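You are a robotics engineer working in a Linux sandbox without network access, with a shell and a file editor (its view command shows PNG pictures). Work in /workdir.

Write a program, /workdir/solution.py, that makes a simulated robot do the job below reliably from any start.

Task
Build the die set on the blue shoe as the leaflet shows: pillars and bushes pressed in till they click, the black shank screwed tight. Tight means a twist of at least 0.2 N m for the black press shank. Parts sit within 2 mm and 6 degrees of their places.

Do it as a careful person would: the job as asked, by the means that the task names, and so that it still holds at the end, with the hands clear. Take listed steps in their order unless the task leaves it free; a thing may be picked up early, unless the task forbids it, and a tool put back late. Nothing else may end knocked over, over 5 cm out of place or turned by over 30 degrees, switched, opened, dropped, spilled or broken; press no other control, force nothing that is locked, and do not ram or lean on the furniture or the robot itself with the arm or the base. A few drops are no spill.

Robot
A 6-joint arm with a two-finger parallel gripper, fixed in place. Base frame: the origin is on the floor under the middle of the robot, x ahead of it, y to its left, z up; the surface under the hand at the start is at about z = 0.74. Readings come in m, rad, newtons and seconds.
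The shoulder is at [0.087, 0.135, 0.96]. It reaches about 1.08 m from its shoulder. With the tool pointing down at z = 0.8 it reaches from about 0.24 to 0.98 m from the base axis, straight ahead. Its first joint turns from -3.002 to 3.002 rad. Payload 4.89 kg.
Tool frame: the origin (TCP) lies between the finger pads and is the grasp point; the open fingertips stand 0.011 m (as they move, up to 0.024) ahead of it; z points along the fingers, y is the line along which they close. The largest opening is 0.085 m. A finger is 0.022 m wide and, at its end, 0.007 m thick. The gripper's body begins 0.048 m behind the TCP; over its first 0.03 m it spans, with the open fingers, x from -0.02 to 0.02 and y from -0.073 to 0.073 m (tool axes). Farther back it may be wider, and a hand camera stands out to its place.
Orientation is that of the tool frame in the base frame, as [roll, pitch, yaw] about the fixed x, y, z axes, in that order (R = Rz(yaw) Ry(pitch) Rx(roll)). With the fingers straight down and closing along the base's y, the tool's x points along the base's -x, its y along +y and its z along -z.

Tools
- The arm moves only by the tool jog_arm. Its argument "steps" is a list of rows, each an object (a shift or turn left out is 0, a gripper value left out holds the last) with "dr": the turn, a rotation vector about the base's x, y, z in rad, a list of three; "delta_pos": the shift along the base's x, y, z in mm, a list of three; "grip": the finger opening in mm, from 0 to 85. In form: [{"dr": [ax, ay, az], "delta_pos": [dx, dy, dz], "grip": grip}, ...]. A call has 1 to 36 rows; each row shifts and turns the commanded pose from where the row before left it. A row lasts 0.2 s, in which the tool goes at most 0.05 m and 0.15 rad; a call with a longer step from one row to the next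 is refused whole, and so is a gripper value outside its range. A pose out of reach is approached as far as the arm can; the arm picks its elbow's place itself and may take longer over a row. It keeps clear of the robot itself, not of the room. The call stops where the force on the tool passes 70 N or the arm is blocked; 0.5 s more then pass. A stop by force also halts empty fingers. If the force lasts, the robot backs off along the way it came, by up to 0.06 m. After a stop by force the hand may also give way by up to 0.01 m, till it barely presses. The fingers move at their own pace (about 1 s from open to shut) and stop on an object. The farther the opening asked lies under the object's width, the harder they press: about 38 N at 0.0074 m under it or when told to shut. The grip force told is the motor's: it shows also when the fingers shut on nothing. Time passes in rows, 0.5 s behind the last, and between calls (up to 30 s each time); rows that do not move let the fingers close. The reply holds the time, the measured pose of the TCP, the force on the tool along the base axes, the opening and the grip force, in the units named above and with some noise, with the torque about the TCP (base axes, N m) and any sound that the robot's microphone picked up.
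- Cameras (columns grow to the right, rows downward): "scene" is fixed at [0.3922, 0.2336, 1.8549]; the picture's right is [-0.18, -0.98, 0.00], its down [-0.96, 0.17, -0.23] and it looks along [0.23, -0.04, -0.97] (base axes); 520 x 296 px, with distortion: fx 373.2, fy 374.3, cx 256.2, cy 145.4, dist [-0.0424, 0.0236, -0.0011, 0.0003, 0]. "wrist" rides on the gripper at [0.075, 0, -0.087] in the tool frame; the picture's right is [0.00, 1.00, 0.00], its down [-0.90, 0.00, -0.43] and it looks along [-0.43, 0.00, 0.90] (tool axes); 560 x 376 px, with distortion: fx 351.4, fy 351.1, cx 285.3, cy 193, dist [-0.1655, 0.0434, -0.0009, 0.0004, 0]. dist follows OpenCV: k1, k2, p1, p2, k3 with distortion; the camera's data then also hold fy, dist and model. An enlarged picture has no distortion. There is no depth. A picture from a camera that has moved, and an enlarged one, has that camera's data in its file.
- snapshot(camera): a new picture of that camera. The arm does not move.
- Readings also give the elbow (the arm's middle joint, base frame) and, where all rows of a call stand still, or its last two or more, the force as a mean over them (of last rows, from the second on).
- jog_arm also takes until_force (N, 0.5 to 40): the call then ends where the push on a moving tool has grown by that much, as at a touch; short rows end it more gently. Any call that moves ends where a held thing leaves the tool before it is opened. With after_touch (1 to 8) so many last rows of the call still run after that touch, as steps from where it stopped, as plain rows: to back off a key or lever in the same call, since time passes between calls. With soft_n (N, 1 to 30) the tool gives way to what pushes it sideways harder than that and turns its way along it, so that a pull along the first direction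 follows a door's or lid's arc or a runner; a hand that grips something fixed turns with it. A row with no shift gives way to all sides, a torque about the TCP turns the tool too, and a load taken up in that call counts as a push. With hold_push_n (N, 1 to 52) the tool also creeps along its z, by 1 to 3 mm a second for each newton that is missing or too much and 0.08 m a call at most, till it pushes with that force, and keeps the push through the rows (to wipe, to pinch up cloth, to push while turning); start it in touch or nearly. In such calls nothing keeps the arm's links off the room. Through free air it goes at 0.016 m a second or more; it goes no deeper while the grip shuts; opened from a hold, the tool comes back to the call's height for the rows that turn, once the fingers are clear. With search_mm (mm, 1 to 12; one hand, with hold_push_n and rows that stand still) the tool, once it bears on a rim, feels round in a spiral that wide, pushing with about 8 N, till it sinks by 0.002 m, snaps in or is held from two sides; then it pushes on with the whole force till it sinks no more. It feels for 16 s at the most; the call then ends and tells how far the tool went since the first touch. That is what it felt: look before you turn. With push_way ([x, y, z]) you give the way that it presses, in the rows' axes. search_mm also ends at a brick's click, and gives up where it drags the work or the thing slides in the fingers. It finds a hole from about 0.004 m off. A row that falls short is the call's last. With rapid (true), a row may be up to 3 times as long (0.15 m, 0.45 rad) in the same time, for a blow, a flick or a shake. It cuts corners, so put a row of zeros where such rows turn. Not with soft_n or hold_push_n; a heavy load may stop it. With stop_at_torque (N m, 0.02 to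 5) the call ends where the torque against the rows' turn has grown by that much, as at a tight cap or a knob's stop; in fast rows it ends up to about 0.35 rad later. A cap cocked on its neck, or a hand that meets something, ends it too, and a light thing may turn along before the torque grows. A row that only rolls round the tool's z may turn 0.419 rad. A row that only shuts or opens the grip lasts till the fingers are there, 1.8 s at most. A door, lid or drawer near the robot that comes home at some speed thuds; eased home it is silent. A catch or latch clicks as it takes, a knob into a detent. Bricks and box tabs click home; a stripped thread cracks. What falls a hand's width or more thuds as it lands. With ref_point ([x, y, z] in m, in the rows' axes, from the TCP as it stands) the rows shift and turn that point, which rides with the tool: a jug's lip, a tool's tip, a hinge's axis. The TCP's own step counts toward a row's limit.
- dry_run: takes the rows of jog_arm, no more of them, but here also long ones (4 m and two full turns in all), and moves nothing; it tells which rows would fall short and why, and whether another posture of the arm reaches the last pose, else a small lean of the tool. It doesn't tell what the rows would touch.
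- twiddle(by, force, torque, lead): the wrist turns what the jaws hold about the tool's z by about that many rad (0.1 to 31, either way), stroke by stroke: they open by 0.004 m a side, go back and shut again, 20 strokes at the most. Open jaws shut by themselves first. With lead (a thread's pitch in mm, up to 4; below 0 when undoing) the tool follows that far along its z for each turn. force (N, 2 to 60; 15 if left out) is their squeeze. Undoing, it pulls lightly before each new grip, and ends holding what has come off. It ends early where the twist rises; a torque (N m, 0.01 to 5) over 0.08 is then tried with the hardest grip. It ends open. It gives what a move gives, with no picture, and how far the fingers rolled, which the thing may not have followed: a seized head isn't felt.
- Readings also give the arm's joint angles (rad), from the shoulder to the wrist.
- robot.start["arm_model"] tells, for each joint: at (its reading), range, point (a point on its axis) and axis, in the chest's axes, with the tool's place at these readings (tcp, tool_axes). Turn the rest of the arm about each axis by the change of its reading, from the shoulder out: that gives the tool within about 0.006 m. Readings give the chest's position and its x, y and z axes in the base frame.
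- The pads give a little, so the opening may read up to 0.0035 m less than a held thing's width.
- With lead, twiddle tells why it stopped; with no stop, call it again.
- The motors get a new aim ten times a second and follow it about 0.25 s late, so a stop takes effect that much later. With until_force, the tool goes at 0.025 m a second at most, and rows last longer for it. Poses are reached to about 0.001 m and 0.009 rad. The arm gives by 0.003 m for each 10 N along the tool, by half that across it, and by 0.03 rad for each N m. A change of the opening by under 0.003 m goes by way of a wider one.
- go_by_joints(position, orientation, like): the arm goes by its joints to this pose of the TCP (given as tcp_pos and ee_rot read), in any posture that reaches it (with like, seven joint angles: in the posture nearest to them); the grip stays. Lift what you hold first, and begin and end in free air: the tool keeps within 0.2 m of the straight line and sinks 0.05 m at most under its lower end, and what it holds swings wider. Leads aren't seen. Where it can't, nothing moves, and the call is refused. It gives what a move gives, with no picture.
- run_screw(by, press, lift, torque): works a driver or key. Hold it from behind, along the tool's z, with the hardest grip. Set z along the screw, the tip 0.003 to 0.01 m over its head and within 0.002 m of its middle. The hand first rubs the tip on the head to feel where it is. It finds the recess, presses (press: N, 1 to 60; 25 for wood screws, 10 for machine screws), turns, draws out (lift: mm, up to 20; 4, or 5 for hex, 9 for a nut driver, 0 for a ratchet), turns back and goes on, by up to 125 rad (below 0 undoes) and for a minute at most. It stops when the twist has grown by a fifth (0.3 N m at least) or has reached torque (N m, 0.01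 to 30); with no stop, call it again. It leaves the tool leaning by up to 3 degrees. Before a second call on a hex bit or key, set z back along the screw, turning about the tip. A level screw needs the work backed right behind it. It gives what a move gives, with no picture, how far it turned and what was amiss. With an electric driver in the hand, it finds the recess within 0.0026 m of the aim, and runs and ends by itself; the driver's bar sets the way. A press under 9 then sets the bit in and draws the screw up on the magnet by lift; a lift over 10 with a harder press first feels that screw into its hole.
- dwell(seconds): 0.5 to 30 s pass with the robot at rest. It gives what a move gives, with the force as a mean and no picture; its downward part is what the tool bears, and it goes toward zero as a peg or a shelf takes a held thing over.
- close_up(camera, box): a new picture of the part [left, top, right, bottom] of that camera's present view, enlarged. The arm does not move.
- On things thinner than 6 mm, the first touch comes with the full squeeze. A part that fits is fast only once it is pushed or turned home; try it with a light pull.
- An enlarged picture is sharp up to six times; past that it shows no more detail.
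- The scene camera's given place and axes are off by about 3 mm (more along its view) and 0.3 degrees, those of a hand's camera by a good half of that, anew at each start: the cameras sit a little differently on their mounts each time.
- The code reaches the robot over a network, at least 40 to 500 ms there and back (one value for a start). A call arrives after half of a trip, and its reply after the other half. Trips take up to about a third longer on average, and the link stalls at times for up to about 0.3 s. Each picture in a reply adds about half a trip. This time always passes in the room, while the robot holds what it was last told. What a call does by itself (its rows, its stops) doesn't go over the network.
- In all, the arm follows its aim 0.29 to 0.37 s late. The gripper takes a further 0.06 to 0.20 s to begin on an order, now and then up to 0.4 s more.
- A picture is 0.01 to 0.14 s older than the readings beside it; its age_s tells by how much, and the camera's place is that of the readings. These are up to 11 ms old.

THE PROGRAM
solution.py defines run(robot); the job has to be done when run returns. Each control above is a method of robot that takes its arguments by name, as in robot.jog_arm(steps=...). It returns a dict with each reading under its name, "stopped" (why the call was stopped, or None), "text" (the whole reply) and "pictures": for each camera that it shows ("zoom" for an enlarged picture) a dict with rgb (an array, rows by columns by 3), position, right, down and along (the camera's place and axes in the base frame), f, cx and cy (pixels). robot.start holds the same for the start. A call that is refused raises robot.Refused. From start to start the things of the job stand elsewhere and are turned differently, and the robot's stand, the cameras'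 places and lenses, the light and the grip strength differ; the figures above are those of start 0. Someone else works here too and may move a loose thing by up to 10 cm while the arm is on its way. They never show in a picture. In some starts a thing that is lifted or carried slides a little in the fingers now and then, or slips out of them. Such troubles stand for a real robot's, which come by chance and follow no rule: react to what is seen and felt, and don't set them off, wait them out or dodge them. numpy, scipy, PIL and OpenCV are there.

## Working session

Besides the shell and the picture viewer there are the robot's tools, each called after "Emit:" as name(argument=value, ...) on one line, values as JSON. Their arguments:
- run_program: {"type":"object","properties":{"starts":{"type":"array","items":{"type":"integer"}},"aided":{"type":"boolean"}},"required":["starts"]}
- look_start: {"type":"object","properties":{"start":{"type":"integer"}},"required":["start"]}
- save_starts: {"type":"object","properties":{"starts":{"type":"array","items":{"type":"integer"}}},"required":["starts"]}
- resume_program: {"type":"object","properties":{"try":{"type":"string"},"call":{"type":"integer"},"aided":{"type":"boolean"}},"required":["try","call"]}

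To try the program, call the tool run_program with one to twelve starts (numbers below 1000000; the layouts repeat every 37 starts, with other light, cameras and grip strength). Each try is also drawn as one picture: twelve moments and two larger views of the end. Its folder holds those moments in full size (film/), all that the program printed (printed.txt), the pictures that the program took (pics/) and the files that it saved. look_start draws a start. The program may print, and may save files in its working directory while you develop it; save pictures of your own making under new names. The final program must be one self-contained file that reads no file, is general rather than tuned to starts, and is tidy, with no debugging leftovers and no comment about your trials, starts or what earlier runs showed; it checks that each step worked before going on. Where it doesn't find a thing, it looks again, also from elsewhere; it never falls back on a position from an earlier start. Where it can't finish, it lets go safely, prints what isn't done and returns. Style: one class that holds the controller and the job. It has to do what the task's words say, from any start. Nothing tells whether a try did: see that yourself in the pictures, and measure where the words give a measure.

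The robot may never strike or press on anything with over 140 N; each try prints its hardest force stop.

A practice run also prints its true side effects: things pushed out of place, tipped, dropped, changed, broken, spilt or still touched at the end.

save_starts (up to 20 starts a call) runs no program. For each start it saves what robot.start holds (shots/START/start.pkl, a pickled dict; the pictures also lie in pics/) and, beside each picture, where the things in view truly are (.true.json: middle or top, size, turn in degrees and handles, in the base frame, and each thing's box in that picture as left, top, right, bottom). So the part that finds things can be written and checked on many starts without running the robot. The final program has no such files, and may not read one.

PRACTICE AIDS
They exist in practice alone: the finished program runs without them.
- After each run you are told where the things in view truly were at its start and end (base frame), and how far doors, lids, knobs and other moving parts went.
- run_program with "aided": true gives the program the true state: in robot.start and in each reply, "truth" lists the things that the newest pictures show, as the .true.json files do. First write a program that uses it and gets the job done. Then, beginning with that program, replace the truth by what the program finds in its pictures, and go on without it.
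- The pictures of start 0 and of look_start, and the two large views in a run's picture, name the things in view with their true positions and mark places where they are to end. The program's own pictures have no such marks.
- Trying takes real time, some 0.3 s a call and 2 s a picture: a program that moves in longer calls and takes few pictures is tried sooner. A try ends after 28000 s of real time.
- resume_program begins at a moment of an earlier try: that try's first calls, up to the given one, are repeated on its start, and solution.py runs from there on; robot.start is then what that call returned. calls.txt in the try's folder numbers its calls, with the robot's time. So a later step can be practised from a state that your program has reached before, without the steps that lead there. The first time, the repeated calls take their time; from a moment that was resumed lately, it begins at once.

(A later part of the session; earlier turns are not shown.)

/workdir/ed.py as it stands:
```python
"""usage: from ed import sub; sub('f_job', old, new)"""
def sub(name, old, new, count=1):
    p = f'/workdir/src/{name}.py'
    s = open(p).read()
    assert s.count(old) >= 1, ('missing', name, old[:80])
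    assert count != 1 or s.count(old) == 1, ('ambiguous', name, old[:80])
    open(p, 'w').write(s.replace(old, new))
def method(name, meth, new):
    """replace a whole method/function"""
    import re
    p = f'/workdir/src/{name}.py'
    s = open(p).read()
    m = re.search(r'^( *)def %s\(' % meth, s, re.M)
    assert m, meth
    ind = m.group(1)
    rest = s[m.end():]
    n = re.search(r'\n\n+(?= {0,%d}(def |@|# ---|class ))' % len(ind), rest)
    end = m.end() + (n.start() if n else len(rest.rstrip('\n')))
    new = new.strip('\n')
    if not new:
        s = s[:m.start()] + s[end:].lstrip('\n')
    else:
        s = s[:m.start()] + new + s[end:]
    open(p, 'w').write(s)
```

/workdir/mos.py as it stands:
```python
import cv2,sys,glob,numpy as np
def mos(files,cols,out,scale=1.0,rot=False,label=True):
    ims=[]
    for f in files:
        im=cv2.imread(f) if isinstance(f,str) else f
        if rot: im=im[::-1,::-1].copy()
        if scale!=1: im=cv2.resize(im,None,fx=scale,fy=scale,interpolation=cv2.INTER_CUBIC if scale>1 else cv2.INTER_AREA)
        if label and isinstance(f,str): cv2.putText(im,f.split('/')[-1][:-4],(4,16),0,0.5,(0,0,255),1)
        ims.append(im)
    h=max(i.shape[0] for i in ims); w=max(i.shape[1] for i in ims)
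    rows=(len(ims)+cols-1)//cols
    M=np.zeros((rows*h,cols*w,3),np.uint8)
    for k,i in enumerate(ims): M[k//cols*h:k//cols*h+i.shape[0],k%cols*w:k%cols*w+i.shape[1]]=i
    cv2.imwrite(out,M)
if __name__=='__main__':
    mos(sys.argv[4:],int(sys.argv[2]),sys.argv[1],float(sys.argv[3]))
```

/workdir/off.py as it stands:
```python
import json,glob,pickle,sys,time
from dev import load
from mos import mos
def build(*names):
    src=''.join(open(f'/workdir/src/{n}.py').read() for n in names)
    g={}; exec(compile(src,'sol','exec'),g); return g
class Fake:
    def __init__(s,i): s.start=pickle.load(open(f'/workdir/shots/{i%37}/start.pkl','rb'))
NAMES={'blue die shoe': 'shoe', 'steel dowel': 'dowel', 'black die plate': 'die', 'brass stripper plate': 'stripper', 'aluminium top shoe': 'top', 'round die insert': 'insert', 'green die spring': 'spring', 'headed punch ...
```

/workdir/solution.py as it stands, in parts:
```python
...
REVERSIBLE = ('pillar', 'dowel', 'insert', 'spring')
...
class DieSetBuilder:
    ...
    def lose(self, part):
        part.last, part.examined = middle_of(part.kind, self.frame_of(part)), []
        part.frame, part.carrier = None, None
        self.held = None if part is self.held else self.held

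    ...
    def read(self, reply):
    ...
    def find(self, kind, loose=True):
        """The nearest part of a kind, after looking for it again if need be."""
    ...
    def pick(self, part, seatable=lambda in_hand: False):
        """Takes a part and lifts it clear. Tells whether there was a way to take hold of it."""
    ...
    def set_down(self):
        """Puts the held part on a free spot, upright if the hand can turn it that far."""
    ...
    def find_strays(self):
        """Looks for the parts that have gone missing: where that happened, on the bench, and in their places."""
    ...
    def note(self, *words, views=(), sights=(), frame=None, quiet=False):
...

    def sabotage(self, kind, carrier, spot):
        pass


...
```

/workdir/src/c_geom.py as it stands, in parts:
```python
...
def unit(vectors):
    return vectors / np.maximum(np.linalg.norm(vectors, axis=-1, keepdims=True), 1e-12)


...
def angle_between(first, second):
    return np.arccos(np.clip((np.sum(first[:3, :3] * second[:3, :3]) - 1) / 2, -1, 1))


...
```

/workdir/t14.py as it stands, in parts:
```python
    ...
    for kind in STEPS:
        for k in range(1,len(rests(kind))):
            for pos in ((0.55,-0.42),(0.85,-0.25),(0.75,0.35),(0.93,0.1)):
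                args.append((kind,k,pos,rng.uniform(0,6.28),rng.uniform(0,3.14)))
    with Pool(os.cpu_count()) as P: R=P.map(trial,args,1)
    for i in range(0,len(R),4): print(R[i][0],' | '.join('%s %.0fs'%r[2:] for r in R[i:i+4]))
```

```bash
cd /workdir; cat > /tmp/e6.py <<'EOF'
from ed import sub, method
sub('f_job', '''                cost += 6 * (1 - rest[2, 2]) + 0.05 * angle_between(tool, self.aim)
''', '''                cost += 6 * (1 - rest[2, 2]) + 0.05 * angle_between(tool, self.aim) + frame[:2, 2] @ unit(spot[:2])
''')
sub('f_job', '''        """Puts the held part on a free spot, upright if the hand can turn it that far."""
''', '''        """Puts the held part on a free spot: upright if the hand can turn it that far, or else with its top towards
        the robot, from where the next grasp is easiest."""
''')
EOF
PYTHONPATH=. python3 /tmp/e6.py; ./mk; sed -i 's/for pos in ((0.55,-0.42),(0.85,-0.25),(0.75,0.35),(0.93,0.1)):/for pos in ((0.55,-0.42),(0.85,-0.25),(0.75,0.35),(0.93,0.1))*3:/; s/for k in range(1,len(rests(kind))):/for k in range(1,min(3,len(rests(kind)))):/; s/range(0,len(R),4)/range(0,len(R),12)/; s/R\[i:i+4\]/R[i:i+12]/; s/%s %.0fs.%r\[2:\]/%s'"'"'%r[2]/' t14.py;  OMP_NUM_THREADS=1 OPENBLAS_NUM_THREADS=1 timeout 570 python3 t14.py
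```

```text
1951 solution.py
pillar 90>ok | 90>ok | 90>ok | 90>ok | 90>ok | 90>ok | 90>ok | 90>ok | 90>ok | 90>ok | 90>ok | 90>ok
dowel 90>ok | 90>ok | 90>ok | 90>ok | 90>ok | 90>ok | 90>ok | 90>0>ok | 90>ok | 90>ok | 90>ok | 90>ok
die 180>90>0>ok | 180>90>0>ok | 180>90>0>ok | 180>90>0>ok | 180>90>0>ok | 180>90>0>ok | 180>90>0>ok | 180>90>0>ok | 180>90>0>ok | 180>90>0>ok | 180>90>0>ok | 180>90>0>ok
die 90>0>ok | 90>0>ok | 90>0>ok | 90>90>0>ok | 90>0>ok | 90>0>ok | 90>0>ok | 90>0>ok | 90>0>ok | 90>90>0>ok | 90>90>0>ok | 90>90>0>ok
insert 90>0>ok | 90>0>ok | 90>0>ok | 90>0>ok | 90>0>ok | 90>0>ok | 90>0>ok | 90>0>ok | 90>0>ok | 90>0>ok | 90>0>ok | 90>0>ok
stripper 180>90>0>ok | 180>90>0>ok | 180>90>0>ok | 180>90>0>ok | 180>90>0>ok | 180>90>0>ok | 180>90>0>ok | 180>90>0>ok | 180>90>0>ok | 180>90>0>ok | 180>90>0>ok | 180>90>0>ok
stripper 90>0>ok | 90>90>0>ok | 90>0>ok | 90>90>0>ok | 90>0>ok | 90>0>ok | 90>0>ok | 90>90>0>ok | 90>0>ok | 90>0>ok | 90>0>ok | 90>0>ok
spring 90>ok | 90>ok | 90>ok | 90>ok | 90>ok | 90>ok | 90>ok | 90>ok | 90>ok | 90>ok | 90>ok | 90>ok
bush 78>ok | 78>78>ok | 78>78>ok | 78>78>ok | 78>ok | 78>ok | 78>ok | 78>78>78>ok | 78>ok | 78>ok | 78>78>ok | 78>78>ok
bush 180>78>ok | 180>78>ok | 180>78>ok | 180>78>ok | 180>78>ok | 180>78>ok | 180>78>ok | 180>78>ok | 180>78>ok | 180>78>ok | 180>78>ok | 180>78>ok
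top 180>90>ok | 180>90>ok | 180>90>ok | 180>90>ok | 180>90>ok | 180>90>ok | 180>90>ok | 180>90>ok | 180>90>ok | 180>90>ok | 180>90>ok | 180>90>ok
top 90>ok | 90>ok | 90>ok | 90>ok | 90>ok | 90>90>ok | 90>ok | 90>90>ok | 90>ok | 90>90>ok | 90>ok | 90>ok
punch 87>ok | 87>ok | 87>ok | 87>ok | 87>ok | 87>ok | 87>ok | 87>87>ok | 87>ok | 87>ok | 87>87>ok | 87>87>0>ok
punch 180>87>ok | 180>87>ok | 180>87>ok | 180>87>ok | 180>87>ok | 180>87>ok | 180>87>ok | 180>87>ok | 180>87>ok | 180>87>ok | 180>87>ok | 180>87>ok
shank 28>ok | 28>ok | 28>0>ok | 28>ok | 28>ok | 28>ok | 28>ok | 28>0>ok | 28>ok | 28>ok | 28>ok | 28>ok
shank 104>28>ok | 104>0>ok | 104>28>ok | 104>28>ok | 104>0>ok | 104>0>ok | 104>28>ok | 104>0>ok | 104>0>ok | 104>0>ok | 104>28>ok | 104>104>28>ok
```

```bash
cd /workdir; ./mk; python3 - <<'EOF'
s=open('solution.py').read()
assert s.count('(1 - rest[2, 2])')==2
s=s.replace('(1 - rest[2, 2])','(1 - self.evil * rest[2, 2])').replace("+ frame[:2, 2] @ unit(spot[:2])","+ self.evil * frame[:2, 2] @ unit(spot[:2])")
s=s.replace('''    def sabotage(self, kind, carrier, spot):
        pass
''','''    evil = 1
    todo = None

    def sabotage(self, kind, carrier, spot):
        if self.todo is None:
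            k = int(abs(self.parts[0].frame[0, 3]) * 1e4) % 3
            self.todo = [['pillar', 'insert', 'bush', 'shank'], ['dowel', 'spring', 'punch', 'top'], ['die', 'spring', 'bush', 'punch']][k]
            print('SABOTAGE', self.todo)
        if kind not in self.todo or self.held:
            return
        self.todo.remove(kind)
        part = self.find(kind)
        try:
            self.evil = -1
            for _ in range(1 if kind in REVERSIBLE or kind == 'shank' else 2):
                if self.pick(part):
                    self.set_down()
                    self.note('SABOTAGED', kind, np.degrees(np.arccos(part.frame[2, 2].round(6))))
            self.lose(part)
        finally:
            self.evil = 1
        self.find_strays()
''')
open('solution.py','w').write(s)
EOF
python3 -m py_compile solution.py
```

```text
1951 solution.py
```

Emit:
run_program(starts=[111,113,115,117,119,121,123,125])

```text
start 111: the program ran to its end; ended at 1985 s after 1096 calls; force stops 1, the hardest at 102 N; side effects: none; picture: runs/044_start111/film.png
truly, at the start (base frame, m): blue die shoe middle [0.595, 0.167, 0.751], turned -104.0 degrees; steel dowel middle [0.81, 0.383, 0.772], turned -66.0 degrees; steel dowel middle [0.828, 0.343, 0.772], turned -66.0 degrees; black die plate middle [0.756, 0.198, 0.747], turned 11.0 degrees; brass stripper plate middle [0.484, 0.394, 0.746], turned 42.0 degrees; aluminium top shoe middle [0.562, -0.197, 0.749], turned 115.0 degrees; round die insert middle [0.825, -0.078, 0.747], turned -104.0 degrees; green die spring middle [0.444, 0.497, 0.765], turned -54.0 degrees; headed punch middle [0.472, 0.041, 0.765], turned 124.0 degrees; round die insert middle [0.675, -0.21, 0.747], turned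 -166.0 degrees; green die spring middle [0.572, 0.561, 0.765], turned -50.0 degrees; headed punch middle [0.851, -0.154, 0.765], turned -177.0 degrees; guide pillar middle [0.773, 0.468, 0.806], turned -66.0 degrees; guide pillar middle [0.792, 0.426, 0.806], turned -66.0 degrees; bronze guide bush middle [0.575, 0.024, 0.753], turned 80.0 degrees; bronze guide bush middle [0.83, -0.296, 0.753], turned 168.0 degrees
truly, at the end (base frame, m): blue die shoe middle [0.595, 0.167, 0.751], turned -104.0 degrees; black die plate middle [0.595, 0.166, 0.769], turned 76.0 degrees; brass stripper plate middle [0.595, 0.166, 0.782], turned 76.0 degrees; aluminium top shoe middle [0.595, 0.167, 0.821], turned -104.0 degrees; green die spring middle [0.579, 0.102, 0.787], turned -45.0 degrees; green die spring middle [0.611, 0.231, 0.787], turned -43.0 degrees; guide pillar middle [0.611, 0.231, 0.8], turned -66.0 degrees; guide pillar middle [0.579, 0.103, 0.8], turned -66.0 degrees; bronze guide bush middle [0.611, 0.231, 0.827], turned -157.0 degrees; bronze guide bush middle [0.578, 0.103, 0.827], turned -56.0 degrees; black press shank middle [0.595, 0.167, 0.847], turned 148.0 degrees; short beech block middle [0.717, -0.045, 0.754], turned -90.0 degrees
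SABOTAGE ['dowel', 'spring', 'punch', 'top']
Setback: the stripper has slipped out of the fingers.
Setback: the spring stopped 31 mm above its seat.
Setback: the top is not where it was seen.
Setback: the top is not where it was seen.
The die set is built.

start 113: the program ran to its end; ended at 1683 s after 877 calls; force stops 0; side effects: none; picture: runs/044_start113/film.png
truly, at the start (base frame, m): blue die shoe middle [0.653, -0.056, 0.751], turned -9.0 degrees; steel dowel middle [0.79, 0.141, 0.772], turned -106.0 degrees; steel dowel middle [0.778, 0.099, 0.772], turned -106.0 degrees; black die plate middle [0.945, 0.04, 0.747], turned -133.0 degrees; brass stripper plate middle [1.008, 0.318, 0.746], turned 40.0 degrees; aluminium top shoe middle [0.674, -0.27, 0.749], turned -130.0 degrees; round die insert middle [0.922, -0.436, 0.747], turned -48.0 degrees; green die spring middle [0.718, 0.41, 0.765], turned 123.0 degrees; headed punch middle [0.934, -0.341, 0.765], turned -94.0 degrees; round die insert middle [0.661, -0.162, 0.747], turned 160.0 degrees; green die spring middle [0.62, 0.306, 0.765], turned 163.0 degrees; headed punch middle [0.799, -0.017, 0.765], turned 167.0 degrees; guide pillar middle [0.815, 0.23, 0.806], turned -106.0 degrees; guide pillar middle [0.802, 0.186, 0.806], turned -106.0 degrees; bronze guide bush middle [0.661, -0.393, 0.753], turned 173.0 degrees; bronze guide bush middle [0.812, -0.502, 0.753], turned -173.0 degrees
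truly, at the end (base frame, m): blue die shoe middle [0.653, -0.056, 0.751], turned -9.0 degrees; black die plate middle [0.653, -0.056, 0.769], turned -9.0 degrees; brass stripper plate middle [0.652, -0.057, 0.782], turned 171.0 degrees; aluminium top shoe middle [0.653, -0.056, 0.821], turned 171.0 degrees; green die spring middle [0.587, -0.046, 0.787], turned 69.0 degrees; green die spring middle [0.718, -0.066, 0.787], turned -9.0 degrees; guide pillar middle [0.588, -0.046, 0.8], turned -100.0 degrees; guide pillar middle [0.718, -0.067, 0.8], turned -100.0 degrees; bronze guide bush middle [0.588, -0.046, 0.827], turned 118.0 degrees; bronze guide bush middle [0.718, -0.067, 0.827], turned 134.0 degrees; black press shank middle [0.653, -0.056, 0.847], turned 147.0 degrees; drilled beech block middle [0.796, 0.165, 0.754], turned -106.0 degrees
SABOTAGE ['dowel', 'spring', 'punch', 'top']
Setback: the spring stopped 30 mm above its seat.
Setback: the spring stopped 37 mm above its seat.
The die set is built.

start 115: the program ran to its end; ended at 1534 s after 902 calls; force stops 0; side effects: none; picture: runs/044_start115/film.png
truly, at the start (base frame, m): blue die shoe middle [0.616, -0.081, 0.751], turned 177.0 degrees; steel dowel middle [0.811, 0.156, 0.772], turned -91.0 degrees; steel dowel middle [0.81, 0.112, 0.772], turned -91.0 degrees; black die plate middle [0.525, 0.198, 0.747], turned -27.0 degrees; brass stripper plate middle [0.646, 0.182, 0.746], turned -126.0 degrees; aluminium top shoe middle [0.621, -0.329, 0.749], turned 99.0 degrees; round die insert middle [0.795, -0.427, 0.747], turned 77.0 degrees; green die spring middle [0.623, 0.083, 0.765], turned 139.0 degrees; headed punch middle [0.737, -0.435, 0.765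], turned -167.0 degrees; round die insert middle [0.726, -0.238, 0.747], turned -132.0 degrees; green die spring middle [0.801, 0.351, 0.765], turned -119.0 degrees; headed punch middle [0.963, 0.006, 0.765], turned -80.0 degrees; guide pillar middle [0.813, 0.248, 0.806], turned -91.0 degrees; guide pillar middle [0.812, 0.202, 0.806], turned -91.0 degrees; bronze guide bush middle [1.004, -0.392, 0.753], turned 155.0 degrees; bronze guide bush middle [0.654, -0.519, 0.753], turned 32.0 degrees
truly, at the end (base frame, m): blue die shoe middle [0.616, -0.081, 0.751], turned 176.0 degrees; steel dowel middle [0.651, -0.069, 0.772], turned -37.0 degrees; black die plate middle [0.616, -0.081, 0.769], turned -4.0 degrees; brass stripper plate middle [0.616, -0.081, 0.782], turned 176.0 degrees; aluminium top shoe middle [0.616, -0.081, 0.821], turned 176.0 degrees; green die spring middle [0.681, -0.085, 0.787], turned 135.0 degrees; green die spring middle [0.55, -0.076, 0.787], turned -123.0 degrees; guide pillar middle [0.55, -0.076, 0.8], turned -95.0 degrees; guide pillar middle [0.682, -0.085, 0.8], turned 30.0 degrees; bronze guide bush middle [0.55, -0.076, 0.827], turned -136.0 degrees; bronze guide bush middle [0.682, -0.085, 0.827], turned 63.0 degrees; black press shank middle [0.616, -0.081, 0.847], turned -135.0 degrees; drilled beech block middle [0.811, 0.18, 0.754], turned -91.0 degrees
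SABOTAGE ['pillar', 'insert', 'bush', 'shank']
Setback: the die has been moved.
Setback: the die is not where it was seen.
The die set is built.

start 117: the program ran to its end; ended at 1689 s after 854 calls; force stops 0; side effects: none; picture: runs/044_start117/film.png
truly, at the start (base frame, m): blue die shoe middle [0.582, 0.063, 0.751], turned -21.0 degrees; steel dowel middle [0.834, 0.135, 0.772], turned -74.0 degrees; steel dowel middle [0.846, 0.093, 0.772], turned -74.0 degrees; black die plate middle [0.69, 0.251, 0.747], turned 97.0 degrees; brass stripper plate middle [0.661, -0.227, 0.746], turned 80.0 degrees; aluminium top shoe middle [0.793, -0.442, 0.749], turned -176.0 degrees; round die insert middle [0.539, -0.51, 0.747], turned 157.0 degrees; green die spring middle [0.779, 0.364, 0.765], turned 22.0 degrees; headed punch middle [0.797, -0.176, 0.765], turned -155.0 degrees; round die insert middle [0.663, -0.14, 0.747], turned -70.0 degrees; green die spring middle [0.721, 0.402, 0.765], turned 77.0 degrees; headed punch middle [0.58, -0.329, 0.765], turned -78.0 degrees; bronze guide bush middle [0.788, -0.527, 0.753], turned -133.0 degrees; bronze guide bush middle [0.515, -0.255, 0.753], turned -178.0 degrees; black press shank middle [0.738, -0.076, 0.766], turned 79.0 degrees; short beech block middle [0.767, -0.295, 0.754], turned -90.0 degrees
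truly, at the end (base frame, m): blue die shoe middle [0.582, 0.063, 0.751], turned -21.0 degrees; black die plate middle [0.582, 0.064, 0.769], turned 159.0 degrees; brass stripper plate middle [0.582, 0.064, 0.782], turned -20.0 degrees; aluminium top shoe middle [0.582, 0.063, 0.821], turned 159.0 degrees; green die spring middle [0.52, 0.087, 0.787], turned 16.0 degrees; green die spring middle [0.643, 0.04, 0.787], turned 87.0 degrees; guide pillar middle [0.52, 0.087, 0.8], turned -75.0 degrees; bronze guide bush middle [0.52, 0.087, 0.827], turned 167.0 degrees; black press shank middle [0.582, 0.063, 0.847], turned 102.0 degrees; short beech block middle [0.767, -0.295, 0.754], turned -90.0 degrees
SABOTAGE ['pillar', 'insert', 'bush', 'shank']
Setback: the pillar has slipped out of the fingers.
Setback: the insert has slipped out of the fingers.
The die set is built.

start 119: the program ran to its end; ended at 1686 s after 924 calls; force stops 0; side effects: none; picture: runs/044_start119/film.png
truly, at the start (base frame, m): blue die shoe middle [0.762, 0.074, 0.751], turned -175.0 degrees; steel dowel middle [0.832, 0.236, 0.772], turned -115.0 degrees; steel dowel middle [0.813, 0.196, 0.772], turned -115.0 degrees; black die plate middle [0.526, 0.143, 0.747], turned -30.0 degrees; brass stripper plate middle [0.65, 0.293, 0.746], turned -80.0 degrees; aluminium top shoe middle [0.677, -0.158, 0.749], turned -89.0 degrees; round die insert middle [0.508, -0.404, 0.747], turned -9.0 degrees; green die spring middle [0.49, 0.306, 0.765], turned 152.0 degrees; headed punch middle [0.769, -0.466, 0.765], turned -178.0 degrees; round die insert middle [0.863, -0.393, 0.747], turned 96.0 degrees; green die spring middle [0.679, 0.4, 0.765], turned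 -15.0 degrees; headed punch middle [0.604, -0.03, 0.765], turned -36.0 degrees; guide pillar middle [0.871, 0.319, 0.806], turned -115.0 degrees; guide pillar middle [0.851, 0.277, 0.806], turned -115.0 degrees; bronze guide bush middle [0.665, -0.375, 0.753], turned 53.0 degrees; bronze guide bush middle [0.505, -0.154, 0.753], turned 38.0 degrees
truly, at the end (base frame, m): blue die shoe middle [0.762, 0.074, 0.751], turned -175.0 degrees; black die plate middle [0.762, 0.075, 0.769], turned 5.0 degrees; brass stripper plate middle [0.761, 0.075, 0.782], turned -174.0 degrees; aluminium top shoe middle [0.762, 0.074, 0.821], turned -175.0 degrees; green die spring middle [0.696, 0.069, 0.787], turned 155.0 degrees; green die spring middle [0.827, 0.08, 0.787], turned -10.0 degrees; guide pillar middle [0.828, 0.08, 0.8], turned -110.0 degrees; bronze guide bush middle [0.827, 0.08, 0.827], turned -32.0 degrees; bronze guide bush middle [0.696, 0.069, 0.827], turned -55.0 degrees; black press shank middle [0.762, 0.074, 0.847], turned 133.0 degrees
SABOTAGE ['die', 'spring', 'bush', 'punch']
Setback: the spring cannot be seated as it lies in the fingers.
The die set is built.

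start 121: the program ran to its end; ended at 2571 s after 700 calls; force stops 0; side effects: none; picture: runs/044_start121/film.png
truly, at the start (base frame, m): blue die shoe middle [0.659, 0.037, 0.751], turned 112.0 degrees; black die plate middle [0.683, 0.47, 0.747], turned -20.0 degrees; brass stripper plate middle [0.55, 0.253, 0.746], turned 100.0 degrees; aluminium top shoe middle [0.667, -0.179, 0.749], turned -14.0 degrees; round die insert middle [0.614, -0.274, 0.747], turned -29.0 degrees; green die spring middle [0.707, 0.35, 0.765], turned -47.0 degrees; round die insert middle [0.764, -0.37, 0.747], turned -115.0 degrees; green die spring middle [0.689, 0.286, 0.765], turned -97.0 degrees; headed punch middle [0.812, -0.545, 0.765], turned -25.0 degrees; guide pillar middle [0.894, 0.288, 0.806], turned -122.0 degrees; guide pillar middle [0.869, 0.249, 0.806], turned -122.0 degrees; bronze guide bush middle [0.759, -0.512, 0.753], turned -99.0 degrees; bronze guide bush middle [0.952, -0.225, 0.753], turned 5.0 degrees; black press shank middle [0.836, -0.013, 0.766], turned 76.0 degrees; short beech block middle [0.817, -0.245, 0.754], turned -90.0 degrees; inner ring middle [0.727, -0.585, 0.756], turned -90.0 degrees
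truly, at the end (base frame, m): blue die shoe middle [0.659, 0.037, 0.751], turned 112.0 degrees; steel dowel middle [0.684, 0.01, 0.772], turned -100.0 degrees; black die plate middle [0.703, 0.354, 0.797], turned -42.0 degrees; brass stripper plate middle [0.55, 0.253, 0.746], turned 100.0 degrees; aluminium top shoe middle [0.667, -0.179, 0.749], turned -14.0 degrees; round die insert middle [0.614, -0.274, 0.747], turned -29.0 degrees; green die spring middle [0.689, 0.286, 0.765], turned -97.0 degrees; headed punch middle [0.812, -0.545, 0.765], turned -25.0 degrees; guide pillar middle [0.684, -0.025, 0.8], turned -46.0 degrees; bronze guide bush middle [0.759, -0.512, 0.753], turned -99.0 degrees; bronze guide bush middle [0.952, -0.225, 0.753], turned 5.0 degrees; black press shank middle [0.836, -0.013, 0.766], turned 76.0 degrees; short beech block middle [0.817, -0.245, 0.754], turned -90.0 degrees; inner ring middle [0.727, -0.585, 0.756], turned -90.0 degrees
SABOTAGE ['pillar', 'insert', 'bush', 'shank']
Setback: the die has slipped out of the fingers.
Stopped: no die is to be seen. Not done: die, insert, insert, stripper, spring, spring, bush, bush, top, punch, punch, shank

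start 123: the program ran to its end; ended at 1470 s after 888 calls; force stops 0; side effects: none; picture: runs/044_start123/film.png
truly, at the start (base frame, m): blue die shoe middle [0.832, -0.054, 0.751], turned 26.0 degrees; steel dowel middle [0.929, 0.144, 0.772], turned -81.0 degrees; steel dowel middle [0.936, 0.101, 0.772], turned -81.0 degrees; black die plate middle [0.588, 0.064, 0.747], turned -173.0 degrees; brass stripper plate middle [0.695, 0.396, 0.746], turned -141.0 degrees; aluminium top shoe middle [0.617, -0.233, 0.749], turned -133.0 degrees; round die insert middle [0.891, -0.189, 0.747], turned -175.0 degrees; green die spring middle [0.738, 0.063, 0.765], turned 123.0 degrees; headed punch middle [0.96, -0.458, 0.765], turned 14.0 degrees; round die insert middle [0.885, -0.545, 0.747], turned 160.0 degrees; green die spring middle [0.64, 0.283, 0.765], turned 104.0 degrees; headed punch middle [0.937, -0.167, 0.765], turned 86.0 degrees; guide pillar middle [0.915, 0.235, 0.806], turned -81.0 degrees; guide pillar middle [0.922, 0.19, 0.806], turned -81.0 degrees; bronze guide bush middle [0.69, -0.054, 0.753], turned -51.0 degrees; bronze guide bush middle [0.814, -0.506, 0.753], turned -84.0 degrees
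truly, at the end (base frame, m): blue die shoe middle [0.832, -0.054, 0.751], turned 26.0 degrees; black die plate middle [0.832, -0.054, 0.769], turned -154.0 degrees; brass stripper plate middle [0.833, -0.054, 0.782], turned -154.0 degrees; aluminium top shoe middle [0.832, -0.054, 0.821], turned -154.0 degrees; headed punch middle [0.82, -0.06, 0.804], turned 35.0 degrees; green die spring middle [0.773, -0.083, 0.787], turned 99.0 degrees; headed punch middle [0.845, -0.048, 0.804], turned 105.0 degrees; guide pillar middle [0.773, -0.083, 0.8], turned 97.0 degrees; bronze guide bush middle [0.773, -0.082, 0.827], turned -64.0 degrees; bronze guide bush middle [0.892, -0.026, 0.827], turned -119.0 degrees; black press shank middle [0.832, -0.054, 0.847], turned -170.0 degrees
SABOTAGE ['pillar', 'insert', 'bush', 'shank']
Setback: the spring has slipped out of the fingers.
Setback: the bush has slipped out of the fingers.
The die set is built.

start 125: the program ran to its end; ended at 1798 s after 941 calls; force stops 0; side effects: none; picture: runs/044_start125/film.png
truly, at the start (base frame, m): blue die shoe middle [0.683, -0.081, 0.751], turned 163.0 degrees; black die plate middle [0.894, -0.176, 0.747], turned -126.0 degrees; brass stripper plate middle [0.991, 0.132, 0.746], turned 4.0 degrees; aluminium top shoe middle [0.62, -0.323, 0.749], turned -76.0 degrees; round die insert middle [0.813, -0.23, 0.747], turned 31.0 degrees; green die spring middle [0.742, 0.356, 0.765], turned -122.0 degrees; headed punch middle [0.836, -0.084, 0.765], turned -70.0 degrees; round die insert middle [0.845, -0.513, 0.747], turned -128.0 degrees; green die spring middle [0.916, 0.278, 0.765], turned -138.0 degrees; headed punch middle [0.695, -0.278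, 0.765], turned -122.0 degrees; guide pillar middle [0.854, 0.19, 0.806], turned -94.0 degrees; guide pillar middle [0.851, 0.144, 0.806], turned -94.0 degrees; bronze guide bush middle [0.781, -0.375, 0.753], turned -44.0 degrees; bronze guide bush middle [0.743, -0.495, 0.753], turned -42.0 degrees; black press shank middle [0.836, -0.619, 0.766], turned -40.0 degrees
truly, at the end (base frame, m): blue die shoe middle [0.683, -0.081, 0.751], turned 163.0 degrees; black die plate middle [0.683, -0.081, 0.769], turned -17.0 degrees; brass stripper plate middle [0.683, -0.082, 0.782], turned -17.0 degrees; aluminium top shoe middle [0.683, -0.081, 0.821], turned -17.0 degrees; green die spring middle [0.747, -0.1, 0.787], turned -124.0 degrees; green die spring middle [0.621, -0.062, 0.787], turned -139.0 degrees; guide pillar middle [0.62, -0.062, 0.8], turned -96.0 degrees; guide pillar middle [0.747, -0.1, 0.8], turned -97.0 degrees; bronze guide bush middle [0.747, -0.101, 0.827], turned 26.0 degrees; bronze guide bush middle [0.62, -0.062, 0.827], turned 15.0 degrees; black press shank middle [0.683, -0.081, 0.847], turned -45.0 degrees
SABOTAGE ['die', 'spring', 'bush', 'punch']
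Setback: the insert has been moved.
Setback: the insert is not where it was seen.
Setback: the arm was stopped on its way.
Setback: the shank has slipped out of the fingers.
The die set is built.
```

```bash
cd /workdir; grep -n -i "70 N\|force on the tool passed\|passed\|blocked" runs/044_start111/log.txt | cut -c1-330 | head; grep -n -i "stop" runs/044_start111/calls.txt | head; echo; ./lg 044_start111 150 | grep -i "setback\|SABO\|SLID\|HEARD heard: \(thud\|pop\)\|searched\|dragged\|hindered\|travel\|examine" | cut -c1-150; echo; ./lg 044_start125 230 | grep -B6 -A4 "stopped on its way" | cut -c1-230;  ./lg 044_start121 150 | grep -A24 "slipped" | cut -c1-130
```

```text
230:1183.2 c367 hindered [ 524.7 -217.5  936.4] [-0.6 -0.5  6. ] [0.04, 0.05, 0.01] open 0.1 19.10 stopped in row 6: the force on the tool passed its limit at 102 N (the readings are from after the stop); the commanded pose is now the measured one 

 123.1 c35 SLID pillar [-0.4 -0.8 -2.4] 0.52 0.76 d010
 237.6 c82 SABOTAGED dowel 90.00 
 243.8 c84 examine dowel [684.2 340. ] rest 0.60 [681.7 340.4 745. ] 90.00 d018 d019
 274.6 c87 SLID dowel [  -0.1    0.5 -108.8] 0.39 0.66 d023
 321.1 c91 SLID dowel [  3.8   5.5 104.8] 0.21 0.43 d028
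 328.5 c92 SLID dowel [ -5.2   4.8 -96.9] 0.26 0.70 d030
 354.4 c92 searched [589.6 203.7 745.7] [-0.2  1.2  7.5] [-0.02, 0.02, -0.04] open 10.0 28.40 the tool went since the first touch: [0.0001, -0.0019, -
 354.4 c92 SLID dowel [  0.6  -3.4 -14.5] 0.24 0.55 d031
 525.6 c103 hindered [568.7 272.9 893.3] [0.3 0.5 0.7] [0.04, 0.01, 0.0] open 0.0 23.70 stopped in row 9: the held thing left the tool; the commanded 
 527.4 c103 SETBACK the stripper has slipped out of the fingers 
 533.9 c107 examine stripper [568.7 272.9] rest -0.01 [588.6 259.7 765. ] 90.00 
 533.9 c164 examine stripper [568.7 272.9] lean -0.04 [577.8 273.1 757.9] 162.92 
 716.7 c219 SABOTAGED spring 90.00 
 722.7 c221 examine spring [484.2 420. ] rest 0.55 [485.8 417.1 755.9] 90.00 d056 d057
 737.6 c222 SLID spring [-1.7  4.8 42.2] 0.45 0.70 d061
 763.3 c224 searched [579.6 105.4 792.8] [0.2 0.3 3.1] [0.16, 0.03, 0.01] open 30.6 28.40 the tool went since the first touch: [0.0005, 0.0043, -0.064
 763.3 c224 SETBACK the spring stopped 31 mm above its seat 
 793.9 c226 searched [579.4 104.5 774.1] [ 0.4 -0.   2.3] [0.13, 0.01, 0.01] open 30.6 28.40 the tool went since the first touch: [0.0002, 0.0051, -0.
 903.1 c236 SLID bush [-0.2 -1.8 43.4] 0.07 0.76 d075
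1006.6 c246 SABOTAGED top 90.00 
1032.0 c250 SABOTAGED top 90.00 
1036.7 c257 examine top [ 524.2 -220. ] rest 0.39 [ 523.8 -220.9  826. ] 90.00 d085 d086
1036.7 c288 examine top [ 524.2 -220. ] lean 0.04 [ 532.7 -246.4  765. ] 14.10 
1144.6 c327 examine top [ 527.6 -223.7] rest 0.45 [ 523.5 -220.8  826. ] 90.00 d087 d088
1144.6 c360 examine top [ 527.6 -223.7] lean 0.09 [ 552.8 -240.   757.6] 9.16 
1180.7 c367 SETBACK the top is not where it was seen 
1183.2 c367 hindered [ 524.7 -217.5  936.4] [-0.6 -0.5  6. ] [0.04, 0.05, 0.01] open 0.1 19.10 stopped in row 6: the force on the tool passed its limi
1255.5 c407 examine top [ 527.3 -221.7] rest 0.46 [ 523.6 -220.7  826. ] 90.00 d091 d092
1255.5 c436 examine top [ 527.3 -221.7] lean 0.09 [ 551.2 -238.8  759.4] 8.80 
1324.9 c444 SETBACK the top is not where it was seen 
1330.6 c450 examine top [ 524.2 -220. ] rest 0.45 [ 524.8 -221.6  759.2] 180.00 d101 d102
1330.6 c477 examine top [ 524.2 -220. ] lean 0.42 [ 524.7 -221.4  760.1] 178.98 d103 d104
1440.0 c484 SLID top [0.2 7.1 6.8] 0.09 0.64 d112
1569.5 c520 SABOTAGED punch 87.00 
1592.0 c523 SABOTAGED punch 87.00 
1596.7 c524 examine punch [ 584.2 -100. ] rest 0.70 [ 584.3 -101.   745.4] 87.00 d119 d120
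1639.5 c527 searched [590.  153.5 796.2] [0.5 0.3 7.4] [-0.02, -0.04, 0.03] open 12.7 29.30 the tool went since the first touch: [-0.0021, -0.002, -0.
1639.5 c527 SLID punch [  3.7  -7.5 156.6] 0.03 0.55 d124

 655.3 c87 slot stripper [683.9 -81.3 776. ] short 0.00 
 655.3 c87 above [683.8 -81.8 796.7] [-0.1  0.2 -3.6] [-0.03, 0.01, -0.02] open 49.7 22.60 
 660.3 c87 pushed [683.8 -81.9 776.1] [-1.4  0.5  4.6] [-0.08, 0.01, -0.03] open 49.7 22.90 
 667.5 c88 seated stripper [-0.2 -0.7  0.2 -0.7  0.1  0.5] 0.76 d050
 667.5 c109 grasp spring 8.51 [  7.   23.2 500. ] 46.00 
 694.0 c109 hindered [698.  348.  867.6] [-0.5  0.5 -0.7] [-0.01, 0.03, 0.0] open 64.9 0.20 the wrist leant on something, up to 32 N stopped in row 12: the arm was blocked (hand on something outside); the commanded pose is now the
 694.0 c109 SETBACK the arm was stopped on its way 
 697.9 c110 measure spring [ 0.3  0.3 -0.   0. ] 0.59 d051
 707.4 c110 gripped [742.3 355.1 791. ] [-0.1  0.4  0. ] [-0.01, 0.03, 0.01] open 32.0 22.70 
 707.4 c110 measure spring [-0.9  0.1  0.  -0. ] 0.46 d052
 707.4 c110 ref [-2.3  3.  11.8] 0.46 0.63 hold [-0.2 23.1 -1.5] 
 356.0 c103 SETBACK the die has slipped out of the fingers 
 361.2 c106 examine die [734.3 181.3] rest -0.01 [755.9 155.1 765. ] 90.00 
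 361.2 c137 examine die [734.3 181.3] lean -0.03 [757.5 187.7 753.3] 164.44 
 428.2 c138   lost spring 0.15 
 428.2 c144   other die [549.1 252.7 740. ] 0.46 
 428.2 c149 MISSING ['die', 'spring'] 
 428.2 c158   lead [712.4 374.5] 0.45 
 428.2 c158   lead [ 426.8 -109. ] 0.38 
 428.2 c158   lead [426.8 -93.1] 0.38 
 428.2 c158   lead [549.1 252.7] 0.31 
 428.2 c158   lead [ 762.4 -648.9] 0.30 
 457.1 c162 examine die [712.4 374.5] rest 0.17 [724.6 351.6 785. ] 90.00 
 457.1 c192 examine die [712.4 374.5] lean 0.16 [700.3 353.6 776.6] 26.63 
 494.1 c195 examine die [ 426.8 -109. ] rest 0.28 [ 427.3 -120.   765. ] 90.00 
 494.1 c225 examine die [ 426.8 -109. ] lean 0.04 [ 407.3 -131.3  742. ] 177.57 
 528.0 c229 examine die [426.8 -93.1] rest 0.28 [ 427.5 -117.6  785. ] 90.00 
 528.0 c259 examine die [426.8 -93.1] lean 0.06 [408.9 -99.5 759. ] 15.03 
 528.0 c262   lead [712.4 374.5] 0.47 
 528.0 c262   lead [433.1 548.7] 0.43 
 528.0 c262   lead [704.8 350.6] 0.30 
 528.0 c262   lead [1000.4  190.4] 0.28 
 528.0 c262   lead [669.8 350.6] 0.26 
 565.1 c264 examine spring [712.4 374.5] rest 0.11 [693.7 365.5 755.9] 90.00 
 565.1 c268 examine spring [712.4 374.5] lean 0.12 [695.2 364.4 758.6] 79.21 
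 578.7 c270 examine spring [433.1 548.7] rest 0.06 [443.9 548.1 755.9] 90.00 
```

```bash
cd /workdir; ls runs/044_start125/film; grep -n " 69[0-7]\.[0-9] s\| 68[0-9]\.[0-9] s" runs/044_start125/calls.txt; python3 mos.py v/a.png 2 1.3 runs/044_start125/pics/000_scene.png runs/044_start125/map1.png $(ls runs/044_start125/film/*.png | sed -n '5p') runs/044_start125/d051.jpg; ls runs/044_start125/map*
```

```text
00_0s.png
01_46s.png
02_108s.png
03_178s.png
04_279s.png
05_389s.png
06_603s.png
07_816s.png
08_1006s.png
09_1253s.png
10_1463s.png
11_1798s.png
405:405 694.0 s jog_arm
406:406 695.5 s jog_arm
407:407 697.9 s jog_arm
runs/044_start125/map1.png
runs/044_start125/map2.png
runs/044_start125/map3.png
```

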